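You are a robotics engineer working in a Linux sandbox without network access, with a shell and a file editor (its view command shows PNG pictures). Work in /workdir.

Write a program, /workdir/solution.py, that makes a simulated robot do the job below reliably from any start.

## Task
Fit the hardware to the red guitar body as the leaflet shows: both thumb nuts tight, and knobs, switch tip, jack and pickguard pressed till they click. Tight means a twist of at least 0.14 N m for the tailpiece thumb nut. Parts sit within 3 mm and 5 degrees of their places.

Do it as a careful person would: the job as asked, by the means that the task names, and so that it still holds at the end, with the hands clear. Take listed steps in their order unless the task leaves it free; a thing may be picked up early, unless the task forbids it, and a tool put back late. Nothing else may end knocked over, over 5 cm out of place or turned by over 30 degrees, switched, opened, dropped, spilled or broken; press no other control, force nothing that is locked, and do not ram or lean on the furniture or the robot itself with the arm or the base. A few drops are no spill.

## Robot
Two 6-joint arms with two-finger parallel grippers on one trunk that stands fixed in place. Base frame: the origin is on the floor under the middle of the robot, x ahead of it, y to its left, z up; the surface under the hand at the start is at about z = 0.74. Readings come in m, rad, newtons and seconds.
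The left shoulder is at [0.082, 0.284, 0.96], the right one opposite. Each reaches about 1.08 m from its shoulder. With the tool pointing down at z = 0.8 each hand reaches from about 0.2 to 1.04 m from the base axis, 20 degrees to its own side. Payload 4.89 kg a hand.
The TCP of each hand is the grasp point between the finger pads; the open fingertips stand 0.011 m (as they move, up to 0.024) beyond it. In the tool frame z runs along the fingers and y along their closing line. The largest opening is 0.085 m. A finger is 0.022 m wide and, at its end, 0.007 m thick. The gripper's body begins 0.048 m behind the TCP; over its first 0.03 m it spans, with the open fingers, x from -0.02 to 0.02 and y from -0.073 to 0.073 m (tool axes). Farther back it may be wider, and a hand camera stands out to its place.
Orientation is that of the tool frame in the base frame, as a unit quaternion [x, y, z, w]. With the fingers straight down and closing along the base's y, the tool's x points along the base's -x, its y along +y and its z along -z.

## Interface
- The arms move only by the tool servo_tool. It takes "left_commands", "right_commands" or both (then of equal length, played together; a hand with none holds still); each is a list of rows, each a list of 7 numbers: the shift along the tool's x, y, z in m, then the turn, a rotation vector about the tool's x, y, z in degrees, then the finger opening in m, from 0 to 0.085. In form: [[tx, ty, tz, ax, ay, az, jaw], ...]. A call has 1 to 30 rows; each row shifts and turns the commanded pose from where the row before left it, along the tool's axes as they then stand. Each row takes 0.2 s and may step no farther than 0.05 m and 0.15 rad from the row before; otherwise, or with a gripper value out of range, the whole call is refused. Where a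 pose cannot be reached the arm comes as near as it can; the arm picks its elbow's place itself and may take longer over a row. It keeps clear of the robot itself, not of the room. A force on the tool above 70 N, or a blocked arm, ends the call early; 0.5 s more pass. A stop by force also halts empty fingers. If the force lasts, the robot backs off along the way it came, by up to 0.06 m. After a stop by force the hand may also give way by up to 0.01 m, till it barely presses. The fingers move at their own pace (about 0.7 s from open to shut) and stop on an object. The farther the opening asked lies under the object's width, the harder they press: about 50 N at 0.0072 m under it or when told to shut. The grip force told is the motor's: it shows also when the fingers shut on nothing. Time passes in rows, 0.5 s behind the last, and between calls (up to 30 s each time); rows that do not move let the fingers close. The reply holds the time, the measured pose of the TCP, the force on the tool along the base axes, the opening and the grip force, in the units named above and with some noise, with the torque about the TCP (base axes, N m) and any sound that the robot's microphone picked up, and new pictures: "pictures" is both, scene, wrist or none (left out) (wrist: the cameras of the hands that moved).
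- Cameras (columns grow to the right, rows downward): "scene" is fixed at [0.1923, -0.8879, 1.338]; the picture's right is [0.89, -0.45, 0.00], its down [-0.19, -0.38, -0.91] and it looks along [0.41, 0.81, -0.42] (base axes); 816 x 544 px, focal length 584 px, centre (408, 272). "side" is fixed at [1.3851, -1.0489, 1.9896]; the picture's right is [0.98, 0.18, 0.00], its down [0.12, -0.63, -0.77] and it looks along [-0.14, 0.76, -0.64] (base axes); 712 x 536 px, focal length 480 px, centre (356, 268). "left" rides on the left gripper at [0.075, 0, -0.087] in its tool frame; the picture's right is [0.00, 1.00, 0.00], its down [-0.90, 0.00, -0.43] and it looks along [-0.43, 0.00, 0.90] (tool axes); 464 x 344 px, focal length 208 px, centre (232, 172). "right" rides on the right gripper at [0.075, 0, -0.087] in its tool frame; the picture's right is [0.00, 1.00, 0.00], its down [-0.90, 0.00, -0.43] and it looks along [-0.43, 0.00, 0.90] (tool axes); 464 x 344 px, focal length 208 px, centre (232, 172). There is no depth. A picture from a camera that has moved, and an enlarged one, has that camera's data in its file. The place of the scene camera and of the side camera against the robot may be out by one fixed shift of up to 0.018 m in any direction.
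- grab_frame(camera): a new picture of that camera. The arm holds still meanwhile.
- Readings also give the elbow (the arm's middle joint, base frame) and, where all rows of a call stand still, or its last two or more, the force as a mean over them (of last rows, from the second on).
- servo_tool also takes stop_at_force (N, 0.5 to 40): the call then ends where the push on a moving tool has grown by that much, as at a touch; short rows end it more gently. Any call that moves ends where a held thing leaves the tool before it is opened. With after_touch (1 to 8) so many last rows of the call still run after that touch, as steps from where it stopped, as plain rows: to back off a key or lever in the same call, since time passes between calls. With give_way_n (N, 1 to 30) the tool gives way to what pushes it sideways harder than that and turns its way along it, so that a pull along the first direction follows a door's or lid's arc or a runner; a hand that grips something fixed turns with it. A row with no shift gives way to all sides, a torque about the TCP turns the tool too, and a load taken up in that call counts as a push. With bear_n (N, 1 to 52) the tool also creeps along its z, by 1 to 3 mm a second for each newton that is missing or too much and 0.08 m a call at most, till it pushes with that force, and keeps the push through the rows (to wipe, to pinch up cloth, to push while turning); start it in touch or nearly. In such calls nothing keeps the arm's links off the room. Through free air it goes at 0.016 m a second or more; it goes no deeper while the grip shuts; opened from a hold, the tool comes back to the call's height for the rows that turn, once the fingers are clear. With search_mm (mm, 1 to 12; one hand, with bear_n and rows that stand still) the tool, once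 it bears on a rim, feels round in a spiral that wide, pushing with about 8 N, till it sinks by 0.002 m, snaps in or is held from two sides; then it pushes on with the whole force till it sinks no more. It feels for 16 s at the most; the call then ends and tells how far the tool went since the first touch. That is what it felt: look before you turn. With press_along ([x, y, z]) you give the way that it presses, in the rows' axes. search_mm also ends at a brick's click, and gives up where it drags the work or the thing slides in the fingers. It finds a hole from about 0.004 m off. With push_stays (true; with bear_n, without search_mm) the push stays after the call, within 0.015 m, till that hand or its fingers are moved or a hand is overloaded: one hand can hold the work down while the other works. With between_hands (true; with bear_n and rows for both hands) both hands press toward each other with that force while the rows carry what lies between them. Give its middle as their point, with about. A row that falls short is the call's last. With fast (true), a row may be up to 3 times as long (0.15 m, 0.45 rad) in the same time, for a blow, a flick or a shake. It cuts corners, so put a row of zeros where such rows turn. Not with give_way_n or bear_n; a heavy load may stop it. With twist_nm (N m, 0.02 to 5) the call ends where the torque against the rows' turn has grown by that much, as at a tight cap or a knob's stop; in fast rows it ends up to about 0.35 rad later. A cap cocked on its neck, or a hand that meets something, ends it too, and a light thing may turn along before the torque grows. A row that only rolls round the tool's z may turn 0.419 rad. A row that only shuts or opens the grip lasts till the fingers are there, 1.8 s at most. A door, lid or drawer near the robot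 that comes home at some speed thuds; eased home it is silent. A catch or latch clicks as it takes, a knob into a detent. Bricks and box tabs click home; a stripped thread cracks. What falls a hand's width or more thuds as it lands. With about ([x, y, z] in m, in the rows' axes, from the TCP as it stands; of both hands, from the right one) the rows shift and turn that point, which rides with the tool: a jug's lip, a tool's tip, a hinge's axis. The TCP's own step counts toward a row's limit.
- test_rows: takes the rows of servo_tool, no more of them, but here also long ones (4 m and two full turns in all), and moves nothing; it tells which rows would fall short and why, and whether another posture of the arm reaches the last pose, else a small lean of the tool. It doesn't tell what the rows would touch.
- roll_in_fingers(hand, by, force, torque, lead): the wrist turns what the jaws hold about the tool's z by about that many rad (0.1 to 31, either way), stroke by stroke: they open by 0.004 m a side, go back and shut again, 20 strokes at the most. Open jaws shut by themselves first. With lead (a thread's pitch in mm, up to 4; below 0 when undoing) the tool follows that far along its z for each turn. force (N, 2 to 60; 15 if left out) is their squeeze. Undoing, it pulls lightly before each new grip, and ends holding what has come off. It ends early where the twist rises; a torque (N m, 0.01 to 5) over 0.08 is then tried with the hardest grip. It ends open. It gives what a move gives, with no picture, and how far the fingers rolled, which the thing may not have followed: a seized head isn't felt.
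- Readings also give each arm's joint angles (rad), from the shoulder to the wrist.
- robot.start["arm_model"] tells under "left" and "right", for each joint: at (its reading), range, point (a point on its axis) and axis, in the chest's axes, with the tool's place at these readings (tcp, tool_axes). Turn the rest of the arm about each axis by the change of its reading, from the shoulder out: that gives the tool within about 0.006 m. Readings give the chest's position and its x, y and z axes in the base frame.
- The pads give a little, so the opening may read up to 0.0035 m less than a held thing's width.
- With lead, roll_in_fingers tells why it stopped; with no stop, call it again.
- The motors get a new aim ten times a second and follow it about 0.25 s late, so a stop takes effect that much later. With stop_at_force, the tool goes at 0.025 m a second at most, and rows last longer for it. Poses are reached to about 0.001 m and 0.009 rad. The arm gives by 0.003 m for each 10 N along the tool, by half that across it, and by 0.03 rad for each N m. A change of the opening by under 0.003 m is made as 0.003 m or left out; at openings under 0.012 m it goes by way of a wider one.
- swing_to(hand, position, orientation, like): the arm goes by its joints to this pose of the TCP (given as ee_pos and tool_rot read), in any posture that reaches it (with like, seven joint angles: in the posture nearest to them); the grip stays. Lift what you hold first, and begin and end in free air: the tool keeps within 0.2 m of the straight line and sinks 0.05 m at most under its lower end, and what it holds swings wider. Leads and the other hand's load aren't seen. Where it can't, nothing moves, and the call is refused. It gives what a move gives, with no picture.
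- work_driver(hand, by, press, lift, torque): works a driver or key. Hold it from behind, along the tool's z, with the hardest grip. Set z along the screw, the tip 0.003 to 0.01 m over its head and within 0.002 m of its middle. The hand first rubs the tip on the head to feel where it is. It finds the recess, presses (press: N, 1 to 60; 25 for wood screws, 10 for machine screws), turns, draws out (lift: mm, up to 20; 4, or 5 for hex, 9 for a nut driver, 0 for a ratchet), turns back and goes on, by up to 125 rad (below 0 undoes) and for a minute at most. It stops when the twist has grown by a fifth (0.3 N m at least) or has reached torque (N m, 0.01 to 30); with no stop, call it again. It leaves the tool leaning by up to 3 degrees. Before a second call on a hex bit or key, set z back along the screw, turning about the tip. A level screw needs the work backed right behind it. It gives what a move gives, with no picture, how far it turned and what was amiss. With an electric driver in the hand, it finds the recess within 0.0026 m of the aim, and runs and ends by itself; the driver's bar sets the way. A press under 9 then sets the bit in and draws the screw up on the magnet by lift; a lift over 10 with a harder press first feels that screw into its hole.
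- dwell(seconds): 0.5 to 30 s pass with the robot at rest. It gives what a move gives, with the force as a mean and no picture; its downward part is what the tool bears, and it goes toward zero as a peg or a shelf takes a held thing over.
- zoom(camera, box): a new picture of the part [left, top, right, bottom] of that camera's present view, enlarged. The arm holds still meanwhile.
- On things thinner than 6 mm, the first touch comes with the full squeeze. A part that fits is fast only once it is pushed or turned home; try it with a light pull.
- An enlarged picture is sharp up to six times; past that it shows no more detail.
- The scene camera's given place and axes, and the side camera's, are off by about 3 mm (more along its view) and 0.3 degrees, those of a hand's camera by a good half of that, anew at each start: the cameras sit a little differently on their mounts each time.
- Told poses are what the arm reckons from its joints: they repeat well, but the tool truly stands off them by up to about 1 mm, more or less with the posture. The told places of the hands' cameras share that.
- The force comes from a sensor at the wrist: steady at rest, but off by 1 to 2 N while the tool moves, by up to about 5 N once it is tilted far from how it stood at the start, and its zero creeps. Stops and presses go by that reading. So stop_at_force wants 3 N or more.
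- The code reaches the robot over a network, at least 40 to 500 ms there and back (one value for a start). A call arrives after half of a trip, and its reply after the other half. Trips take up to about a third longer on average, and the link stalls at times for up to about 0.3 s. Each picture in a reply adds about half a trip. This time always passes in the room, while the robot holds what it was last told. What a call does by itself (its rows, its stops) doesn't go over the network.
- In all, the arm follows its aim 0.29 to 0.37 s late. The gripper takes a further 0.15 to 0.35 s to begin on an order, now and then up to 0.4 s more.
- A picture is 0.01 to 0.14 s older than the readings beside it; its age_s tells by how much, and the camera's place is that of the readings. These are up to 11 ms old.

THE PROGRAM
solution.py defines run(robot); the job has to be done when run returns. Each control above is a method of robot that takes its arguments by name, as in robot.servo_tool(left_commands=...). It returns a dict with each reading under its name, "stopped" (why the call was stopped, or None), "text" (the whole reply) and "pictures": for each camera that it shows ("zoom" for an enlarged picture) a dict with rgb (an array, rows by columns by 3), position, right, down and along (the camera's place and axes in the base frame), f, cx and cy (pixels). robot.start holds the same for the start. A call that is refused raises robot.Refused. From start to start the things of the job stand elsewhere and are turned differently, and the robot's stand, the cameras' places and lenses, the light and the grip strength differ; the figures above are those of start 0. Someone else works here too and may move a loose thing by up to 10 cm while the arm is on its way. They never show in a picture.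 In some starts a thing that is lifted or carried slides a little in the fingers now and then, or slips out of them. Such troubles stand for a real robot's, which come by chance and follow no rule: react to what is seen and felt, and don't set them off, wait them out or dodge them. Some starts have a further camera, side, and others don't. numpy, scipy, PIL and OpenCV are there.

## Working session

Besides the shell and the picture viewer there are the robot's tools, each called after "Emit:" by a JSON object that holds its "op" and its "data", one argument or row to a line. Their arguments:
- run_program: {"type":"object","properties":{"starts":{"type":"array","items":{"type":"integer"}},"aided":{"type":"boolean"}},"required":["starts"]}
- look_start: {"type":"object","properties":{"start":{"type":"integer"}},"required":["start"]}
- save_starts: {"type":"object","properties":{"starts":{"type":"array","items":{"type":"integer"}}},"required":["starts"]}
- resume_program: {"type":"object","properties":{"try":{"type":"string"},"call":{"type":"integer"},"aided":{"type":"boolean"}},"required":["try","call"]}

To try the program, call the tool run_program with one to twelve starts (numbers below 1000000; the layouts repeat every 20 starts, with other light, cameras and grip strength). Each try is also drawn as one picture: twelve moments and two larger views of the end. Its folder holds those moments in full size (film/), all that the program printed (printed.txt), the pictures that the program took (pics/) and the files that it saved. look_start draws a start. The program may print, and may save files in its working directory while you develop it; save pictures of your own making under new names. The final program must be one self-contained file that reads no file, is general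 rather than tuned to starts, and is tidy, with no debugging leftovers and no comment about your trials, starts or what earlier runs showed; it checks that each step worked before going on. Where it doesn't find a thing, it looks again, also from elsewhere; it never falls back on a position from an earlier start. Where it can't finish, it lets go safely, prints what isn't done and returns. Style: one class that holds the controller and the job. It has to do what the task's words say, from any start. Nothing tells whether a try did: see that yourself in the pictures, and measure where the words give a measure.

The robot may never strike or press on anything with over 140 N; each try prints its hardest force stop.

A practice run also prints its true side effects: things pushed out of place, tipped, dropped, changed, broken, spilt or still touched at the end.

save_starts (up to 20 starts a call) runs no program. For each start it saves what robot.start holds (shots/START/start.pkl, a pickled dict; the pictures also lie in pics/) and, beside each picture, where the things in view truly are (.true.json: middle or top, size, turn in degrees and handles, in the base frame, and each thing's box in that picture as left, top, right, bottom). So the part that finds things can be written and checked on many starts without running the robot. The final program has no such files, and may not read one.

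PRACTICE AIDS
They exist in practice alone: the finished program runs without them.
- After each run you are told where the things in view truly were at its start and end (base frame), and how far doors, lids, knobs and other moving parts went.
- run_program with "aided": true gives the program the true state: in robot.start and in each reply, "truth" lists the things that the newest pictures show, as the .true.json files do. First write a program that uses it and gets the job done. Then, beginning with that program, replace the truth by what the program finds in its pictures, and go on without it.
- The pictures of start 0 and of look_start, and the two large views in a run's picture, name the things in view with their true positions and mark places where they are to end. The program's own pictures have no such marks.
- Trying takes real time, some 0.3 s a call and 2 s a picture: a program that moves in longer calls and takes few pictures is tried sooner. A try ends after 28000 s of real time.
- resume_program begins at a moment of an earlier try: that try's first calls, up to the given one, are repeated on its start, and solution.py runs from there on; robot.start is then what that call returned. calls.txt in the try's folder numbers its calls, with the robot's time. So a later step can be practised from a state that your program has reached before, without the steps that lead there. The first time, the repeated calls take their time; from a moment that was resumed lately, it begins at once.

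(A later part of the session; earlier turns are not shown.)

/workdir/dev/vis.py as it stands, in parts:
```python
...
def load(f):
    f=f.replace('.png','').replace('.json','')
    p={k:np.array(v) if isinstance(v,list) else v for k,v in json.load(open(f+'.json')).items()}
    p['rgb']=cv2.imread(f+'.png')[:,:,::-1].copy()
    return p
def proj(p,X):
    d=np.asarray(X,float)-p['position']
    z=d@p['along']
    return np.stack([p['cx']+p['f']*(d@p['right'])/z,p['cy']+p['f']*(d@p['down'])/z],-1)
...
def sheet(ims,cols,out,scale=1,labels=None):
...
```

```bash
cd /workdir; cut -c1-420 runs/005_start0/printed.txt; python3 - <<'E'
import sys; sys.path.insert(0,'/workdir/dev')
from vis import *
from scipy.spatial.transform import Rotation as Rot
D='/workdir/runs/005_start0/'
def face(n,ax,half,z0,z1,res):
    p=load(D+n); t,R=[np.array(a) for a in json.load(open(D+n+'.pose'))]
    a=np.arange(-half,half,res); z=np.arange(z0,z1,res)
    X=t+a[None,:,None]*R[:,ax]+z[:,None,None]*R[:,2]
    uv=proj(p,X).astype(np.float32)-0.5
    im=cv2.remap(p['rgb'],uv[...,0],uv[...,1],cv2.INTER_LINEAR)
    im=(255*(im/255.)**0.6).astype(np.uint8)
    for k in np.arange(-0.3,0.3,0.02):
        x=int(round((k+half)/res)); y=int(round((k-z0)/res)); c=(255,0,0) if abs(k)<1e-6 else (0,160,255)
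        if 0<=x<im.shape[1]: im[::4,x]=c
        if 0<=y<im.shape[0]: im[y,::4]=c
    return im
sheet([face('front_all',1,0.14,-0.3,0.04,0.0005),face('side_all',0,0.14,-0.3,0.04,0.0005)],2,'view/a.png')
E
```

```text
22.2 [ 0.6187 -0.1698  0.8492] [-0.001, 1.0, 0.003, -0.001]
23.1 [ 0.6187 -0.1698  0.8492] [-0.001, 1.0, 0.003, -0.001]
24.1 [ 0.6187 -0.1698  0.8492] [-0.001, 1.0, 0.003, -0.001]
25.0 [ 0.6187 -0.1698  0.8492] [-0.001, 1.0, 0.003, -0.001]
25.9 [ 0.6187 -0.1698  0.8492] [-0.001, 1.0, 0.003, -0.001]
26.8 [ 0.6187 -0.1698  0.8492] [-0.001, 1.0, 0.003, -0.001]
STOP stopped in row 9 (right hand): the force on the tool changed by as much as was asked; the commanded pose now lies on the row's line, as far along as the tool got
0.05 0.0503 [ 0.5996 -0.2153  0.7699] [0.2, 0.5, 0.8] [0.5996, -0.2154, 0.77] [0.2, 0.2, 0.6]
clock: 36.9
left_ee_pos: [0.4496, 0.4996, 1.0998]
left_tool_rot: [0.002, 1.0, 0.0, 0.0]
left_force: [0.4, -0.4, -0.2]
left_torque: [0.06, 0.05, 0.01]
left_opening: 0.0853
left_grasp_force: 0.0
left_joint angles: [-0.545, -0.278, 0.0, 1.916, 1.639, 1.571, -0.548]
left_elbow: [-0.0359, 0.3539, 1.369]
right_ee_pos: [0.5996, -0.2153, 0.7699]
right_tool_rot: [-0.002, 1.0, 0.002, 0.003]
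right_force: [0.2, 0.5, 0.8]
right_torque: [-0.07, 0.02, 0.02]
right_opening: 0.0503
right_grasp_force: 0.4
right_joint angles: [0.127, 0.548, 0.0, 1.941, 2.496, 1.569, 0.124]
right_elbow: [0.2791, -0.3852, 1.323]
right joints allow a turn about the tool's z of: [2.793, -3.142]
chest position: [-0.0002, 0.0001, 0.96]
chest axes: [[1.0, 0.0, 0.0], [0.0, 1.0, 0.0], [0.0, 0.0, 1.0]]
stopped in row 9 (right hand): the force on the tool changed by as much as was asked; the commanded pose now lies on the row's line, as far along as the tool got
dict_keys(['stopped', 'text', 'clock', 'left_ee_pos', 'left_tool_rot', 'left_force', 'left_torque', 'left_opening', 'left_grasp_force', 'left_joint angles', 'left_elbow', 'right_ee_pos', 'right_tool_rot', 'right_force', 'right_torque', 'right_opening', 'right_grasp_force', 'right_joint angles', 'right_elbow', "right joints allow a turn about the tool's z of", 'chest position', 'chest axes', 'stopped in row 9 (right h
39.3 [ 0.5996 -0.2154  0.7699] [0.1, 0.3, 0.4]
40.6 [ 0.5996 -0.2154  0.7699] [0.0, 0.3, 0.3]
41.9 [ 0.5996 -0.2154  0.7699] [0.0, 0.2, 0.3]
42.8 [ 0.5997 -0.2152  0.7698] [-0.7, 0.6, 4.6]
43.8 [ 0.5997 -0.2152  0.7697] [-1.7, -0.2, 9.8]
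44.7 [ 0.5997 -0.2152  0.7696] [-2.9, -0.6, 14.7]
45.6 [ 0.5998 -0.2151  0.7695] [-4.1, -0.6, 19.4]
46.5 [ 0.5998 -0.215   0.7694] [-4.6, -1.1, 22.1]
47.8 [ 0.5998 -0.215   0.7694] [-4.7, -0.7, 22.4]
49.1 [ 0.5998 -0.215   0.7694] [-4.6, -0.8, 22.0]
50.5 [ 0.5998 -0.215   0.7694] [-4.2, -0.9, 22.2]
STOP stopped in row 1 (right hand): the held thing left the tool; the commanded pose is now the measured one
STOP stopped in row 9 (right hand): the force on the tool changed by as much as was asked; the commanded pose now lies on the row's line, as far along as the tool got
0.035 0.0354 [ 0.5998 -0.2147  0.7718] [-0.1, 0.2, 1.0] [0.5999, -0.2148, 0.7718] [0.5, 0.0, 0.5]
STOP stopped in row 9 (right hand): the force on the tool changed by as much as was asked; the commanded pose now lies on the row's line, as far along as the tool got
0.022 0.0224 [ 0.5998 -0.2146  0.7727] [0.2, 0.1, 1.5] [0.5998, -0.2146, 0.7728] [0.2, 0.1, 0.8]
STOP stopped in row 8 (right hand): the force on the tool changed by as much as was asked; the commanded pose now lies on the row's line, as far along as the tool got
0.012 0.0122 [ 0.5997 -0.2152  0.7729] [0.1, -0.3, 0.9] [0.5998, -0.2152, 0.7729] [0.1, -0.4, 0.7]
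STOP stopped in row 9 (right hand): the force on the tool changed by as much as was asked; the commanded pose now lies on the row's line, as far along as the tool got
0.0 0.0 [ 0.6003 -0.2148  0.7726] [-0.5, -0.1, 0.7] [0.6003, -0.2148, 0.7726] [0.0, 0.1, 0.2]
{'stopped': None, 'text': 'right hand would fall short: row 1, 2 (row 1: joint 6 at its end (1 is at the shoulder); short by 0.001 m and 0.559 rad; another posture of the arm reaches the last pose)', 'right hand would fall short': 'row 1, 2 (row 1: joint 6 at its end (1 is at the shoulder); short by 0.001 m and 0.559 rad; another posture of the arm reaches the last pose)', 'truth': [{'name': 'cream bar pickup', 'cent
```

View /workdir/view/a.png

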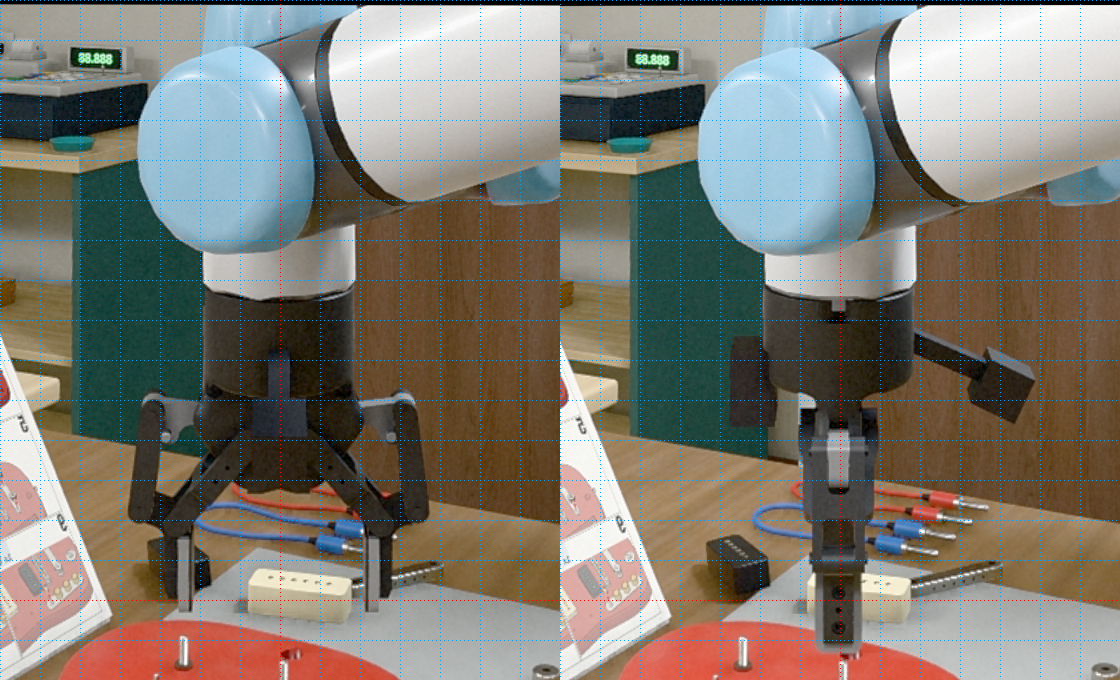

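```bash
cd /workdir; python3 - <<'E'
import sys; sys.path.insert(0,'/workdir/dev')
from vis import *
from scipy.spatial.transform import Rotation as Rot
D='/workdir/runs/005_start0/'
def face(n,ax,half,z0,z1,res):
    p=load(D+n); t,R=[np.array(a) for a in json.load(open(D+n+'.pose'))]
    a=np.arange(-half,half,res); z=np.arange(z0,z1,res)
    X=t+a[None,:,None]*R[:,ax]+z[:,None,None]*R[:,2]
    uv=proj(p,X).astype(np.float32)-0.5
    im=cv2.remap(p['rgb'],uv[...,0],uv[...,1],cv2.INTER_LINEAR)
    im=(255*(im/255.)**0.5).astype(np.uint8)
    for k in np.arange(-0.3,0.3,0.01):
        x=int(round((k+half)/res)); y=int(round((k-z0)/res)); c=(255,0,0) if abs(k)<1e-6 else (0,160,255)
        if 0<=x<im.shape[1]: im[::6,x]=c
        if 0<=y<im.shape[0]: im[y,::6]=c
    return im
sheet([face('front_%s'%k,1,0.08,-0.1,0.035,0.0003) for k in ('85','50','25','00')]+[face('side_25',0,0.08,-0.1,0.035,0.0003)],3,'view/a.png')
E
```

```text
(no output)
```

View /workdir/view/a.png

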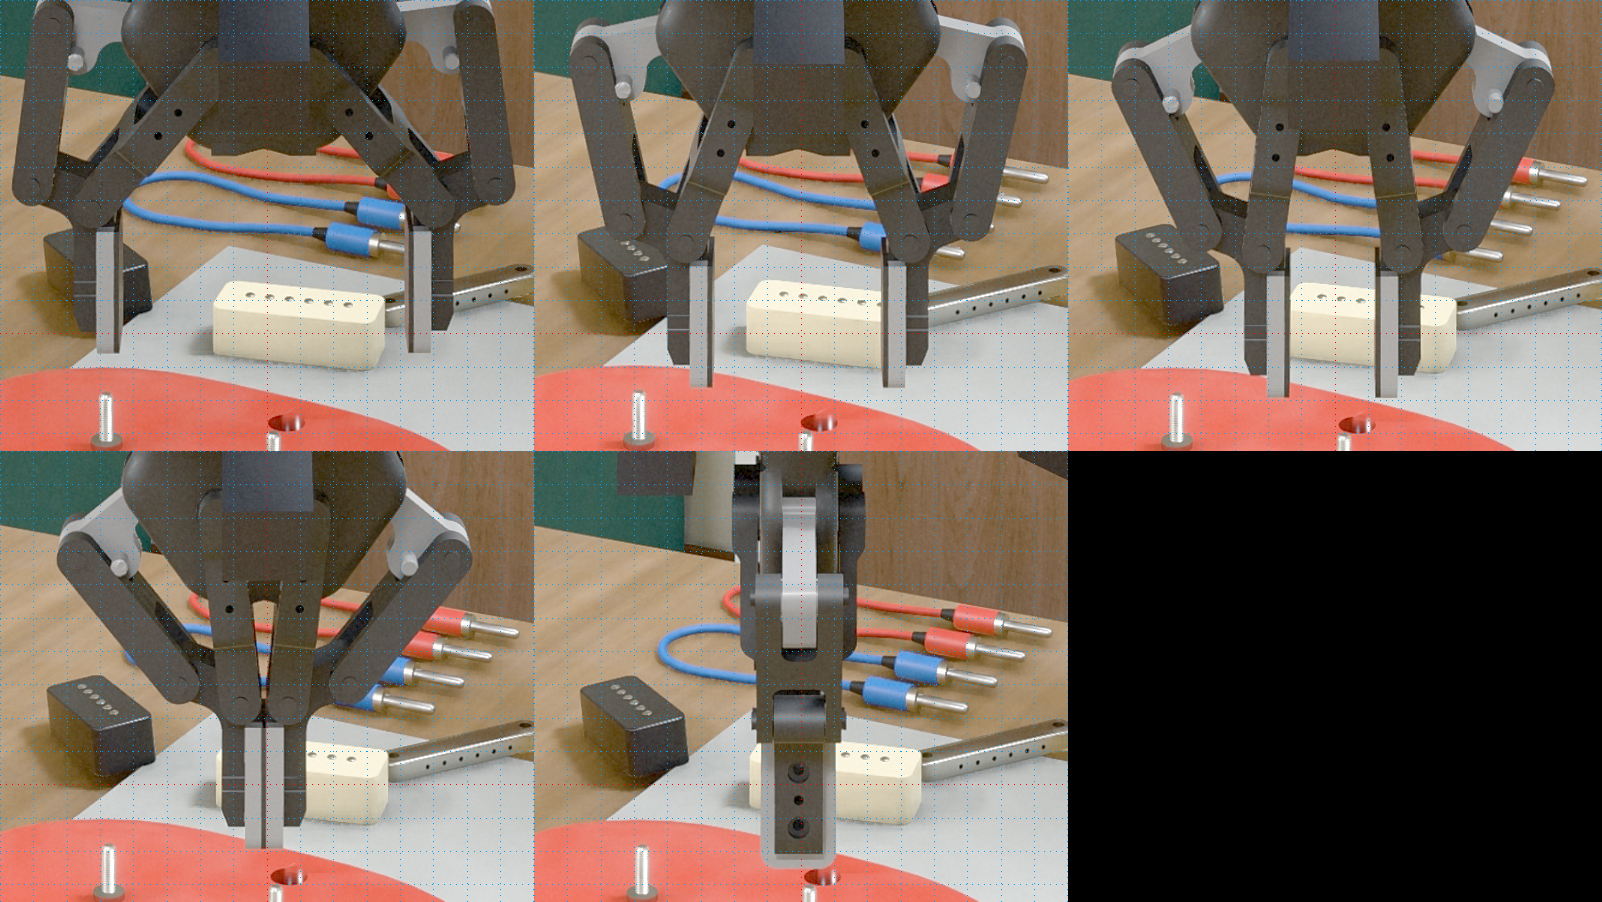

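```bash
cd /workdir; df -h . | tail -1; cat > dev/m0.py <<'E'
import cv2
import numpy as np
from scipy.spatial.transform import Rotation
MM = 0.001
HANDS = ("left", "right")
SIDE = {"left": 1, "right": -1}

def frame(position=(0, 0, 0), rotation=None):
    T = np.eye(4); T[:3, 3] = position
    if rotation is not None: T[:3, :3] = rotation
    return T
def spin(vector):
    return cv2.Rodrigues(np.asarray(vector, float))[0]
def rotvec(R):
    return Rotation.from_matrix(R).as_rotvec()
def turn(axis, degrees):
    return spin(np.radians(degrees) * np.eye(3)["xyz".index(axis)])
def place(T, points):
    return np.asarray(points) @ T[:3, :3].T + T[:3, 3]
def inverse(T):
    return frame(-T[:3, :3].T @ T[:3, 3], T[:3, :3].T)
def pointing_down(yaw=0.0, tilt=0.0):
    return turn("z", yaw) @ turn("y", 180 - tilt)
def project(view, points):
    local = place(inverse(view["pose"]), points)
    return view["f"] * local[..., :2] / local[..., 2:] + view["centre"]

class Job:
    def __init__(self, robot):
        self.robot = robot
        self.state = dict(robot.start)
        self.jaw = {h: 0.085 for h in HANDS}
        self.calls = 0; self.index = []
        self.mount = {h: inverse(self.tool(h)) @ self.as_view(robot.start["pictures"][h])["pose"] for h in HANDS}
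    def call(self, name, **a):
        reply = getattr(self.robot, name)(**a); self.calls += 1
        self.state.update(reply)
        return reply
    def tool(self, hand):
        return frame(self.state[hand + "_ee_pos"], Rotation.from_quat(self.state[hand + "_tool_rot"]).as_matrix())
    def joints(self, hand):
        return np.array(self.state[hand + "_joint angles"])
    def forward(self, hand, q):
        m = self.robot.start["arm_model"][hand]
        T = frame(self.state["chest position"], np.transpose(self.state["chest axes"]))
        points, axes = [], []
        for point, axis, angle in zip(np.array(m["point"]), np.array(m["axis"]), q - m["at"]):
            points.append(place(T, point)); axes.append(T[:3, :3] @ axis)
            R = spin(axis * angle)
            T = T @ frame(point - R @ point, R)
        return T @ frame(m["tcp"], np.transpose(m["tool_axes"])), np.array(points), np.array(axes)
    def solve(self, hand, goal):
        m = self.robot.start["arm_model"][hand]
        low, high = np.transpose(m["range"])
        q = np.array(m["at"])
        T, points, axes = self.forward(hand, q)
        x = T[:3, :3].T @ (spin(np.cross(goal[:3, 2], T[:3, 2])) @ goal[:3, 0])
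        q[6] += np.arctan2(x[1], x[0]) * np.sign(axes[6] @ T[:3, 2])
        for _ in range(30):
            T, points, axes = self.forward(hand, q)
            error = np.r_[goal[:3, 3] - T[:3, 3], 0.3 * rotvec(goal[:3, :3] @ T[:3, :3].T)]
            if np.linalg.norm(error) < 0.3 * MM:
                q[6] = (q[6] + np.pi) % (2 * np.pi) - np.pi
                ok = q[3] > 0.2 and 0.3 < q[5] < np.pi - 0.3 and np.all((q >= low + 0.04 * (high > low)) & (q <= high - 0.04 * (high > low)))
                return q if ok else None
            J = np.c_[np.cross(axes, T[:3, 3] - points), 0.3 * axes].T
            step = J.T @ np.linalg.solve(J @ J.T + 1e-5 * np.eye(6), error)
            q = q + step * min(1, 0.5 / np.abs(step).max())
            q[3] = max(q[3], 0.1)
        return None
    def move(self, hand, goals, jaw=None, **options):
        if jaw is not None: self.jaw[hand] = jaw
        T, q = self.tool(hand), self.joints(hand)
        rows = []
        for goal in goals:
            q1 = self.solve(hand, goal)
            if q1 is None: print('unreachable',hand,goal[:3,3]); return False
            n = int(max(np.linalg.norm(goal[:3, 3] - T[:3, 3]) / 0.045, np.linalg.norm(rotvec(T[:3,:3].T@goal[:3,:3]))/0.14)) + 1
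            while True:
                path = [T] + [frame(T[:3, 3] + (goal[:3, 3] - T[:3, 3]) * s, self.forward(hand, q + (q1 - q) * s)[0][:3, :3]) for s in np.arange(1, n) / n] + [goal]
                steps = [inverse(a) @ b for a, b in zip(path, path[1:])]
                worst = max(np.linalg.norm(rotvec(d[:3, :3])) for d in steps)
                if worst < 0.148: break
                n = int(n * worst / 0.14) + 1
            rows += [[*map(float, d[:3, 3]), *map(float, np.degrees(rotvec(d[:3, :3]))), self.jaw[hand]] for d in steps]
            T, q = goal, q1
        for i in range(0, len(rows), 30):
            r = self.call("servo_tool", **{hand + "_commands": rows[i:i + 30]}, **options)
            if r["stopped"]: print('STOP',r['stopped']); return False
        e=np.linalg.norm(self.tool(hand)[:3,3]-goal[:3,3])
        if e>0.004: print('short',e,r['text'][-300:])
        return True
    @staticmethod
    def as_view(p):
        R = np.c_[p["right"], p["down"], p["along"]]
        return dict(rgb=p["rgb"], pose=frame(p["position"], Rotation.from_matrix(R).as_matrix()), f=p["f"], centre=np.array([p["cx"], p["cy"]]))
    def zoom(self, hand, box, tag):
        v=self.as_view(self.call("zoom", camera=hand, box=[int(round(b)) for b in box])["pictures"]["zoom"])
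        self.index.append((tag,hand,'%03d_zoom'%self.calls,self.tool(hand))); return v
    def grab(self, hand, tag):
        v=self.as_view(self.call("grab_frame", camera=hand)["pictures"][hand])
        self.index.append((tag,hand,'%03d_%s'%(self.calls,hand),self.tool(hand))); return v
    def zoom_on(self, hand, X, size, tag):
        cam = dict(pose=self.tool(hand) @ self.mount[hand], f=207.7, centre=np.array([232,172]))
        u, v = project(cam, X); d = place(inverse(cam['pose']), X)[2]
        hh = np.clip(207.7 * size / 2 / d, 29, 171); w = hh * 464 / 344
        u = np.clip(u, w, 464 - w); v = np.clip(v, hh, 344 - hh)
        return self.zoom(hand, [u - w, v - hh, u + w, v + hh], tag)
    def camera_at(self, hand, position, R):
        return frame(np.asarray(position) - R @ self.mount[hand][:3, 3], R)
E
cat > dev/collect.py <<'E'
import pickle
def run(robot):
    j=Job(robot)
    T={}
    def note():
        for t in j.state.get('truth',[]):
            T[(t['name'],round(t['centre'][0],2),round(t['centre'][1],2))]=t
    note()
    park={h:frame([0.5,0.5*SIDE[h],1.05],pointing_down()) for h in HANDS}
    j.move('left',[frame([0.6,0.2,1.1],pointing_down())]); j.move('right',[park['right']]); j.grab('left','first'); note()
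    b=[t for t in T.values() if 'body' in t['name']]
    if not b:
        j.move('left',[frame([0.65,0.05,1.05],pointing_down())]); j.grab('left','first'); note()
        b=[t for t in T.values() if 'body' in t['name']]
    B=np.array(b[0]['centre']); B[2]=0.789
    for h in HANDS:
        sg=SIDE[h]
        for k,(yaw,tilt,dy) in enumerate(((0,-10,0.03),(0,20,0.05),(-80,-5,0.06),(80,0,0.06),(140,0,0.06))):
            R=pointing_down(yaw*sg,tilt); X=B+[-0.02,dy*sg*0.5,0]
            G=j.camera_at(h,X-0.27*(R@[-np.sin(0.2),0,np.cos(0.2)]),R)
            if j.move(h,[G]): j.zoom_on(h,X,0.22,('cal',k)); note()
        for k,(x,y,tilt) in enumerate(((-0.16,0.12,0),(-0.04,0.16,12),(-0.04,0.38,12),(-0.16,0.38,0))):
            G=j.camera_at(h,B+[x,y*sg,0.32],pointing_down(0,tilt))
            if j.move(h,[G]):
                j.grab(h,('frame',k)); note()
                for u in (81,228):
                    for v in (0,86): j.zoom(h,[u,v,u+155,v+115],('tile',k)); note()
        parts=[t for t in T.values() if t['centre'][1]*sg>(B[1]-0.07)*sg and not any(w in t['name'] for w in('patch','guitar')) and max(t['size'])<0.14]
        for t in sorted(parts,key=lambda t:t['centre'][0]):
            X=np.array(t['centre'])
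            for k,off in enumerate(((-0.02,-0.02,0.19),(-0.07,0.09,0.17))):
                for back,tilt in ((0,0),(0.04,12),(0.08,25)):
                    G=j.camera_at(h,X+[off[0]-back,off[1]*sg,off[2]],pointing_down(0,tilt))
                    if j.solve(h,G) is not None: break
                if j.move(h,[G]): j.zoom_on(h,X,max(t['size'])*1.1+0.03,('part',t['name'],tuple(t['centre']),k))
        j.move(h,[frame(j.tool(h)[:3,3]+[-0.05,0,0.05],j.tool(h)[:3,:3]),park[h]])
    pickle.dump(dict(index=j.index,truth=list(T.values()),mount=j.mount),open('index.pkl','wb'))
E
cat dev/m0.py dev/collect.py > solution.py
```

```text
/dev/vda        252G  1.5G   80G   2% /
```

Emit:
{"op": "run_program", "data": {
  "starts": [0,19],
  "aided": true
}}

```text
start 0: the program ran to its end; ended at 117 s after 125 calls; force stops 0; side effects: none; picture: runs/006_start0/film.png
truly, at the start (base frame, m): cream bar pickup middle [0.781, 0.289, 0.761], turned 77.0 degrees; black bar pickup middle [0.912, 0.309, 0.757], turned 129.0 degrees; six-saddle bridge middle [0.568, 0.178, 0.755], turned 157.0 degrees; stop tailpiece middle [0.73, 0.373, 0.754], turned -145.0 degrees; control plate middle [0.83, -0.325, 0.764], turned -90.0 degrees; amber control knob middle [0.913, -0.309, 0.748], turned -95.0 degrees; amber control knob middle [0.786, -0.301, 0.757], turned 148.0 degrees; amber control knob middle [0.671, -0.26, 0.757], turned 97.0 degrees; tailpiece thumb nut middle [0.557, 0.262, 0.754], turned -99.0 degrees; tailpiece thumb nut middle [0.567, 0.403, 0.75], turned -175.0 degrees; switch tip middle [0.542, -0.395, 0.746], turned 133.0 degrees; output jack cup middle [0.577, -0.167, 0.762], turned 95.0 degrees; raised pickguard middle [0.659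, -0.422, 0.753], turned -55.0 degrees; blue patch plug middle [0.805, 0.432, 0.747], turned -90.0 degrees; blue patch plug middle [0.805, 0.474, 0.747], turned -90.0 degrees; red patch plug middle [0.805, 0.516, 0.747], turned -90.0 degrees
truly, at the end (base frame, m): cream bar pickup middle [0.781, 0.289, 0.761], turned 77.0 degrees; black bar pickup middle [0.912, 0.309, 0.757], turned 129.0 degrees; six-saddle bridge middle [0.568, 0.178, 0.755], turned 157.0 degrees; stop tailpiece middle [0.73, 0.373, 0.754], turned -145.0 degrees; control plate middle [0.83, -0.325, 0.764], turned -90.0 degrees; amber control knob middle [0.913, -0.309, 0.748], turned -95.0 degrees; amber control knob middle [0.786, -0.301, 0.757], turned 148.0 degrees; amber control knob middle [0.671, -0.26, 0.757], turned 97.0 degrees; tailpiece thumb nut middle [0.557, 0.262, 0.754], turned -99.0 degrees; tailpiece thumb nut middle [0.567, 0.403, 0.75], turned -175.0 degrees; switch tip middle [0.542, -0.395, 0.746], turned 133.0 degrees; output jack cup middle [0.577, -0.167, 0.762], turned 95.0 degrees; raised pickguard middle [0.659, -0.422, 0.753], turned -55.0 degrees; yellow patch plug middle [0.805, -0.494, 0.747], turned -90.0 degrees; green patch plug middle [0.805, -0.536, 0.747], turned -90.0 degrees; red patch plug middle [0.805, 0.516, 0.747], turned -90.0 degrees

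start 19: the program ran to its end; ended at 112 s after 123 calls; force stops 0; side effects: none; picture: runs/006_start19/film.png
truly, at the start (base frame, m): cream bar pickup middle [1.033, 0.335, 0.752], turned 180.0 degrees; black bar pickup middle [0.817, 0.293, 0.761], turned -64.0 degrees; six-saddle bridge middle [0.607, 0.131, 0.755], turned -132.0 degrees; stop tailpiece middle [0.63, 0.358, 0.754], turned -73.0 degrees; control plate middle [0.88, -0.275, 0.764], turned -90.0 degrees; amber control knob middle [0.993, -0.252, 0.748], turned 89.0 degrees; amber control knob middle [0.817, -0.261, 0.757], turned 141.0 degrees; amber control knob middle [0.778, -0.373, 0.75], turned 12.0 degrees; tailpiece thumb nut middle [0.757, 0.433, 0.754], turned -40.0 degrees; tailpiece thumb nut middle [0.591, 0.262, 0.745], turned -32.0 degrees; switch tip middle [0.591, -0.09, 0.746], turned 108.0 degrees; output jack cup middle [0.775, -0.184, 0.762], turned 59.0 degrees; raised pickguard middle [0.62, -0.201, 0.753], turned 158.0 degrees; blue patch plug middle [0.855, 0.482, 0.747], turned -90.0 degrees; blue patch plug middle [0.855, 0.524, 0.747], turned -90.0 degrees; red patch plug middle [0.855, 0.566, 0.747], turned -90.0 degrees
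truly, at the end (base frame, m): cream bar pickup middle [1.033, 0.335, 0.752], turned 180.0 degrees; black bar pickup middle [0.817, 0.293, 0.761], turned -64.0 degrees; six-saddle bridge middle [0.607, 0.131, 0.755], turned -132.0 degrees; stop tailpiece middle [0.63, 0.358, 0.754], turned -73.0 degrees; control plate middle [0.88, -0.275, 0.764], turned -90.0 degrees; amber control knob middle [0.993, -0.252, 0.748], turned 89.0 degrees; amber control knob middle [0.817, -0.261, 0.757], turned 141.0 degrees; amber control knob middle [0.778, -0.373, 0.75], turned 12.0 degrees; tailpiece thumb nut middle [0.757, 0.433, 0.754], turned -40.0 degrees; tailpiece thumb nut middle [0.591, 0.262, 0.745], turned -32.0 degrees; switch tip middle [0.591, -0.09, 0.746], turned 108.0 degrees; output jack cup middle [0.775, -0.184, 0.762], turned 59.0 degrees; raised pickguard middle [0.62, -0.201, 0.753], turned 158.0 degrees
unreachable right [0.8161043  0.02905083 0.9596113 ]
```

```bash
cd /workdir; cat > dev/data.py <<'E'
import sys,pickle,glob,os
sys.path.insert(0,'/workdir/dev')
import numpy as np, cv2
from vis import load, sheet
from scipy.spatial.transform import Rotation
np.set_printoptions(precision=4,suppress=True,linewidth=200)
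def as_view(p):
    R = np.c_[p["right"], p["down"], p["along"]]
    T=np.eye(4); T[:3,:3]=Rotation.from_matrix(R).as_matrix(); T[:3,3]=p['position']
    return dict(rgb=p["rgb"], pose=T, f=p["f"], centre=np.array([p["cx"], p["cy"]]))
def runs():
    return {int(os.path.dirname(f).split('start')[1]):os.path.dirname(f) for f in sorted(glob.glob('/workdir/runs/*/index.pkl'))}
class Run:
    def __init__(s,start):
        s.dir=runs()[start]; d=pickle.load(open(s.dir+'/index.pkl','rb')); s.index=d['index']; s.truth=d['truth']; s.mount=d['mount']; s.start=start
    def views(s,test,hand=None):
        out=[]
        for tag,h,f,tool in s.index:
            if test(tag) and hand in (None,h):
                v=as_view(load(f'{s.dir}/pics/{f}')); v.update(hand=h,tool=tool,tag=tag); out.append(v)
        return out
    def thing(s,name): return [t for t in s.truth if name in t['name']]
E
python3 - <<'E'
import sys; sys.path.insert(0,'/workdir/dev')
from data import *
r=Run(19)
sheet([v['rgb'] for v in r.views(lambda t:t[0]=='frame')]+[v['rgb'] for v in r.views(lambda t:t[0]=='cal','left')][:4]+[v['rgb'] for v in r.views(lambda t:t[0]=='tile' and t[1]==2,'left')],4,'view/a.png')
print(r.thing('leaflet'),Run(0).thing('leaflet'))
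E
```

```text
Traceback (most recent call last):
  File "<stdin>", line 4, in <module>
  File "/workdir/dev/data.py", line 20, in views
    v=as_view(load(f'{s.dir}/pics/{f}')); v.update(hand=h,tool=tool,tag=tag); out.append(v)
              ~~~~^^^^^^^^^^^^^^^^^^^^^
  File "/workdir/dev/vis.py", line 4, in load
    p={k:np.array(v) if isinstance(v,list) else v for k,v in json.load(open(f+'.json')).items()}
                                                                       ~~~~^^^^^^^^^^^
FileNotFoundError: [Errno 2] No such file or directory: '/workdir/runs/006_start19/pics/015_left.json'
```

View /workdir/view/a.png

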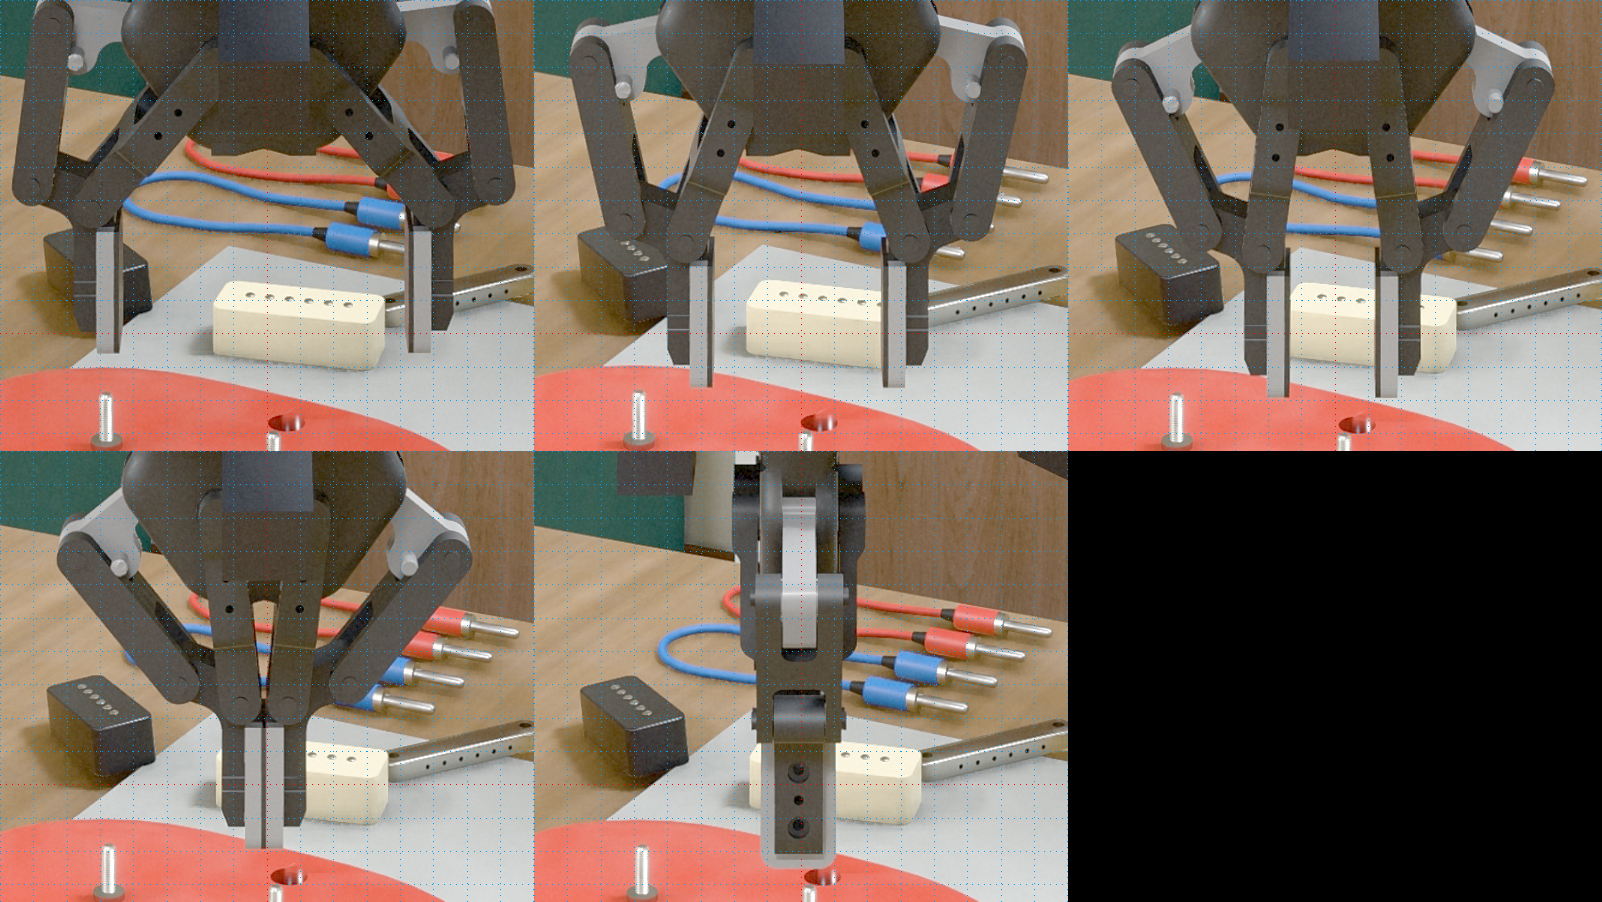

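```bash
cd /workdir; ls runs/006_start19/pics | grep png | tr '\n' ' '; head -20 runs/006_start19/calls.txt | tr '\n' ';'
```

```text
000_left.png 000_right.png 000_scene.png 000_side.png 003_left.png 006_zoom.png 008_zoom.png 010_zoom.png 013_zoom.png 015_zoom.png 018_left.png 019_zoom.png 020_zoom.png 021_zoom.png 022_zoom.png 024_left.png 025_zoom.png 026_zoom.png 027_zoom.png 028_zoom.png 031_left.png 032_zoom.png 033_zoom.png 034_zoom.png 035_zoom.png 037_left.png 038_zoom.png 039_zoom.png 040_zoom.png 041_zoom.png 044_zoom.png 046_zoom.png 048_zoom.png 051_zoom.png 053_zoom.png 055_zoom.png 058_zoom.png 060_zoom.png 062_zoom.png 065_zoom.png 067_zoom.png 069_zoom.png 073_zoom.png 076_zoom.png 078_zoom.png 081_zoom.png 083_right.png 084_zoom.png 085_zoom.png 086_zoom.png 087_zoom.png 090_right.png 091_zoom.png 092_zoom.png 093_zoom.png 094_zoom.png 096_right.png 097_zoom.png 098_zoom.png 099_zoom.png 100_zoom.png 102_right.png 103_zoom.png 104_zoom.png 105_zoom.png 106_zoom.png 109_zoom.png 111_zoom.png 113_zoom.png 115_zoom.png 118_zoom.png 120_zoom.png 122_zoom.png 124_zoom.png 127_zoom.png 129_zoom.png 131_zoom.png 134_zoom.png 136_zoom.png 138_zoom.png 1 2.0 s servo_tool;2 4.3 s servo_tool;3 4.3 s grab_frame;4 6.5 s servo_tool;5 6.6 s zoom;6 8.2 s servo_tool;7 8.2 s zoom;8 11.2 s servo_tool;9 11.3 s zoom;10 16.2 s servo_tool;11 16.4 s zoom;12 18.7 s servo_tool;13 18.8 s zoom;14 23.2 s servo_tool;15 23.2 s grab_frame;16 23.3 s zoom;17 23.4 s zoom;18 23.5 s zoom;19 23.6 s zoom;20 25.1 s servo_tool;
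```

```bash
cd /workdir; python3 - <<'E'
import re
s=open('dev/data.py').read()
s=s.replace("s.start=start\n","s.start=start\n        fs=[os.path.basename(f) for f in sorted(glob.glob(s.dir+'/pics/*.png'),key=lambda f:int(os.path.basename(f).split('_')[0])) if not os.path.basename(f).startswith('000')]\n        assert len(fs)==len(s.index)\n        s.index=[(a,b,f,t) for (a,b,_,t),f in zip(s.index,fs)]\n")
open('dev/data.py','w').write(s)
E
python3 - <<'E'
import sys; sys.path.insert(0,'/workdir/dev')
from data import *
r=Run(19)
sheet([v['rgb'] for v in r.views(lambda t:t[0]=='frame')]+[v['rgb'] for v in r.views(lambda t:t[0]=='cal','left')][:4]+[v['rgb'] for v in r.views(lambda t:t[0]=='tile' and t[1]==2,'left')],4,'view/a.png')
print(r.thing('leaflet'),Run(0).thing('leaflet'))
E
```

```text
[{'name': 'guitar hardware leaflet', 'centre': [1.083, 0.001, 0.873], 'size': [0.42, 0.193, 0.265], 'yaw': -98.0, 'tilt': 0, 'foot_top_z': [0.74, 1.005]}] [{'name': 'guitar hardware leaflet', 'centre': [1.033, 0.012, 0.873], 'size': [0.42, 0.193, 0.265], 'yaw': -86.0, 'tilt': 0, 'foot_top_z': [0.74, 1.005]}]
```

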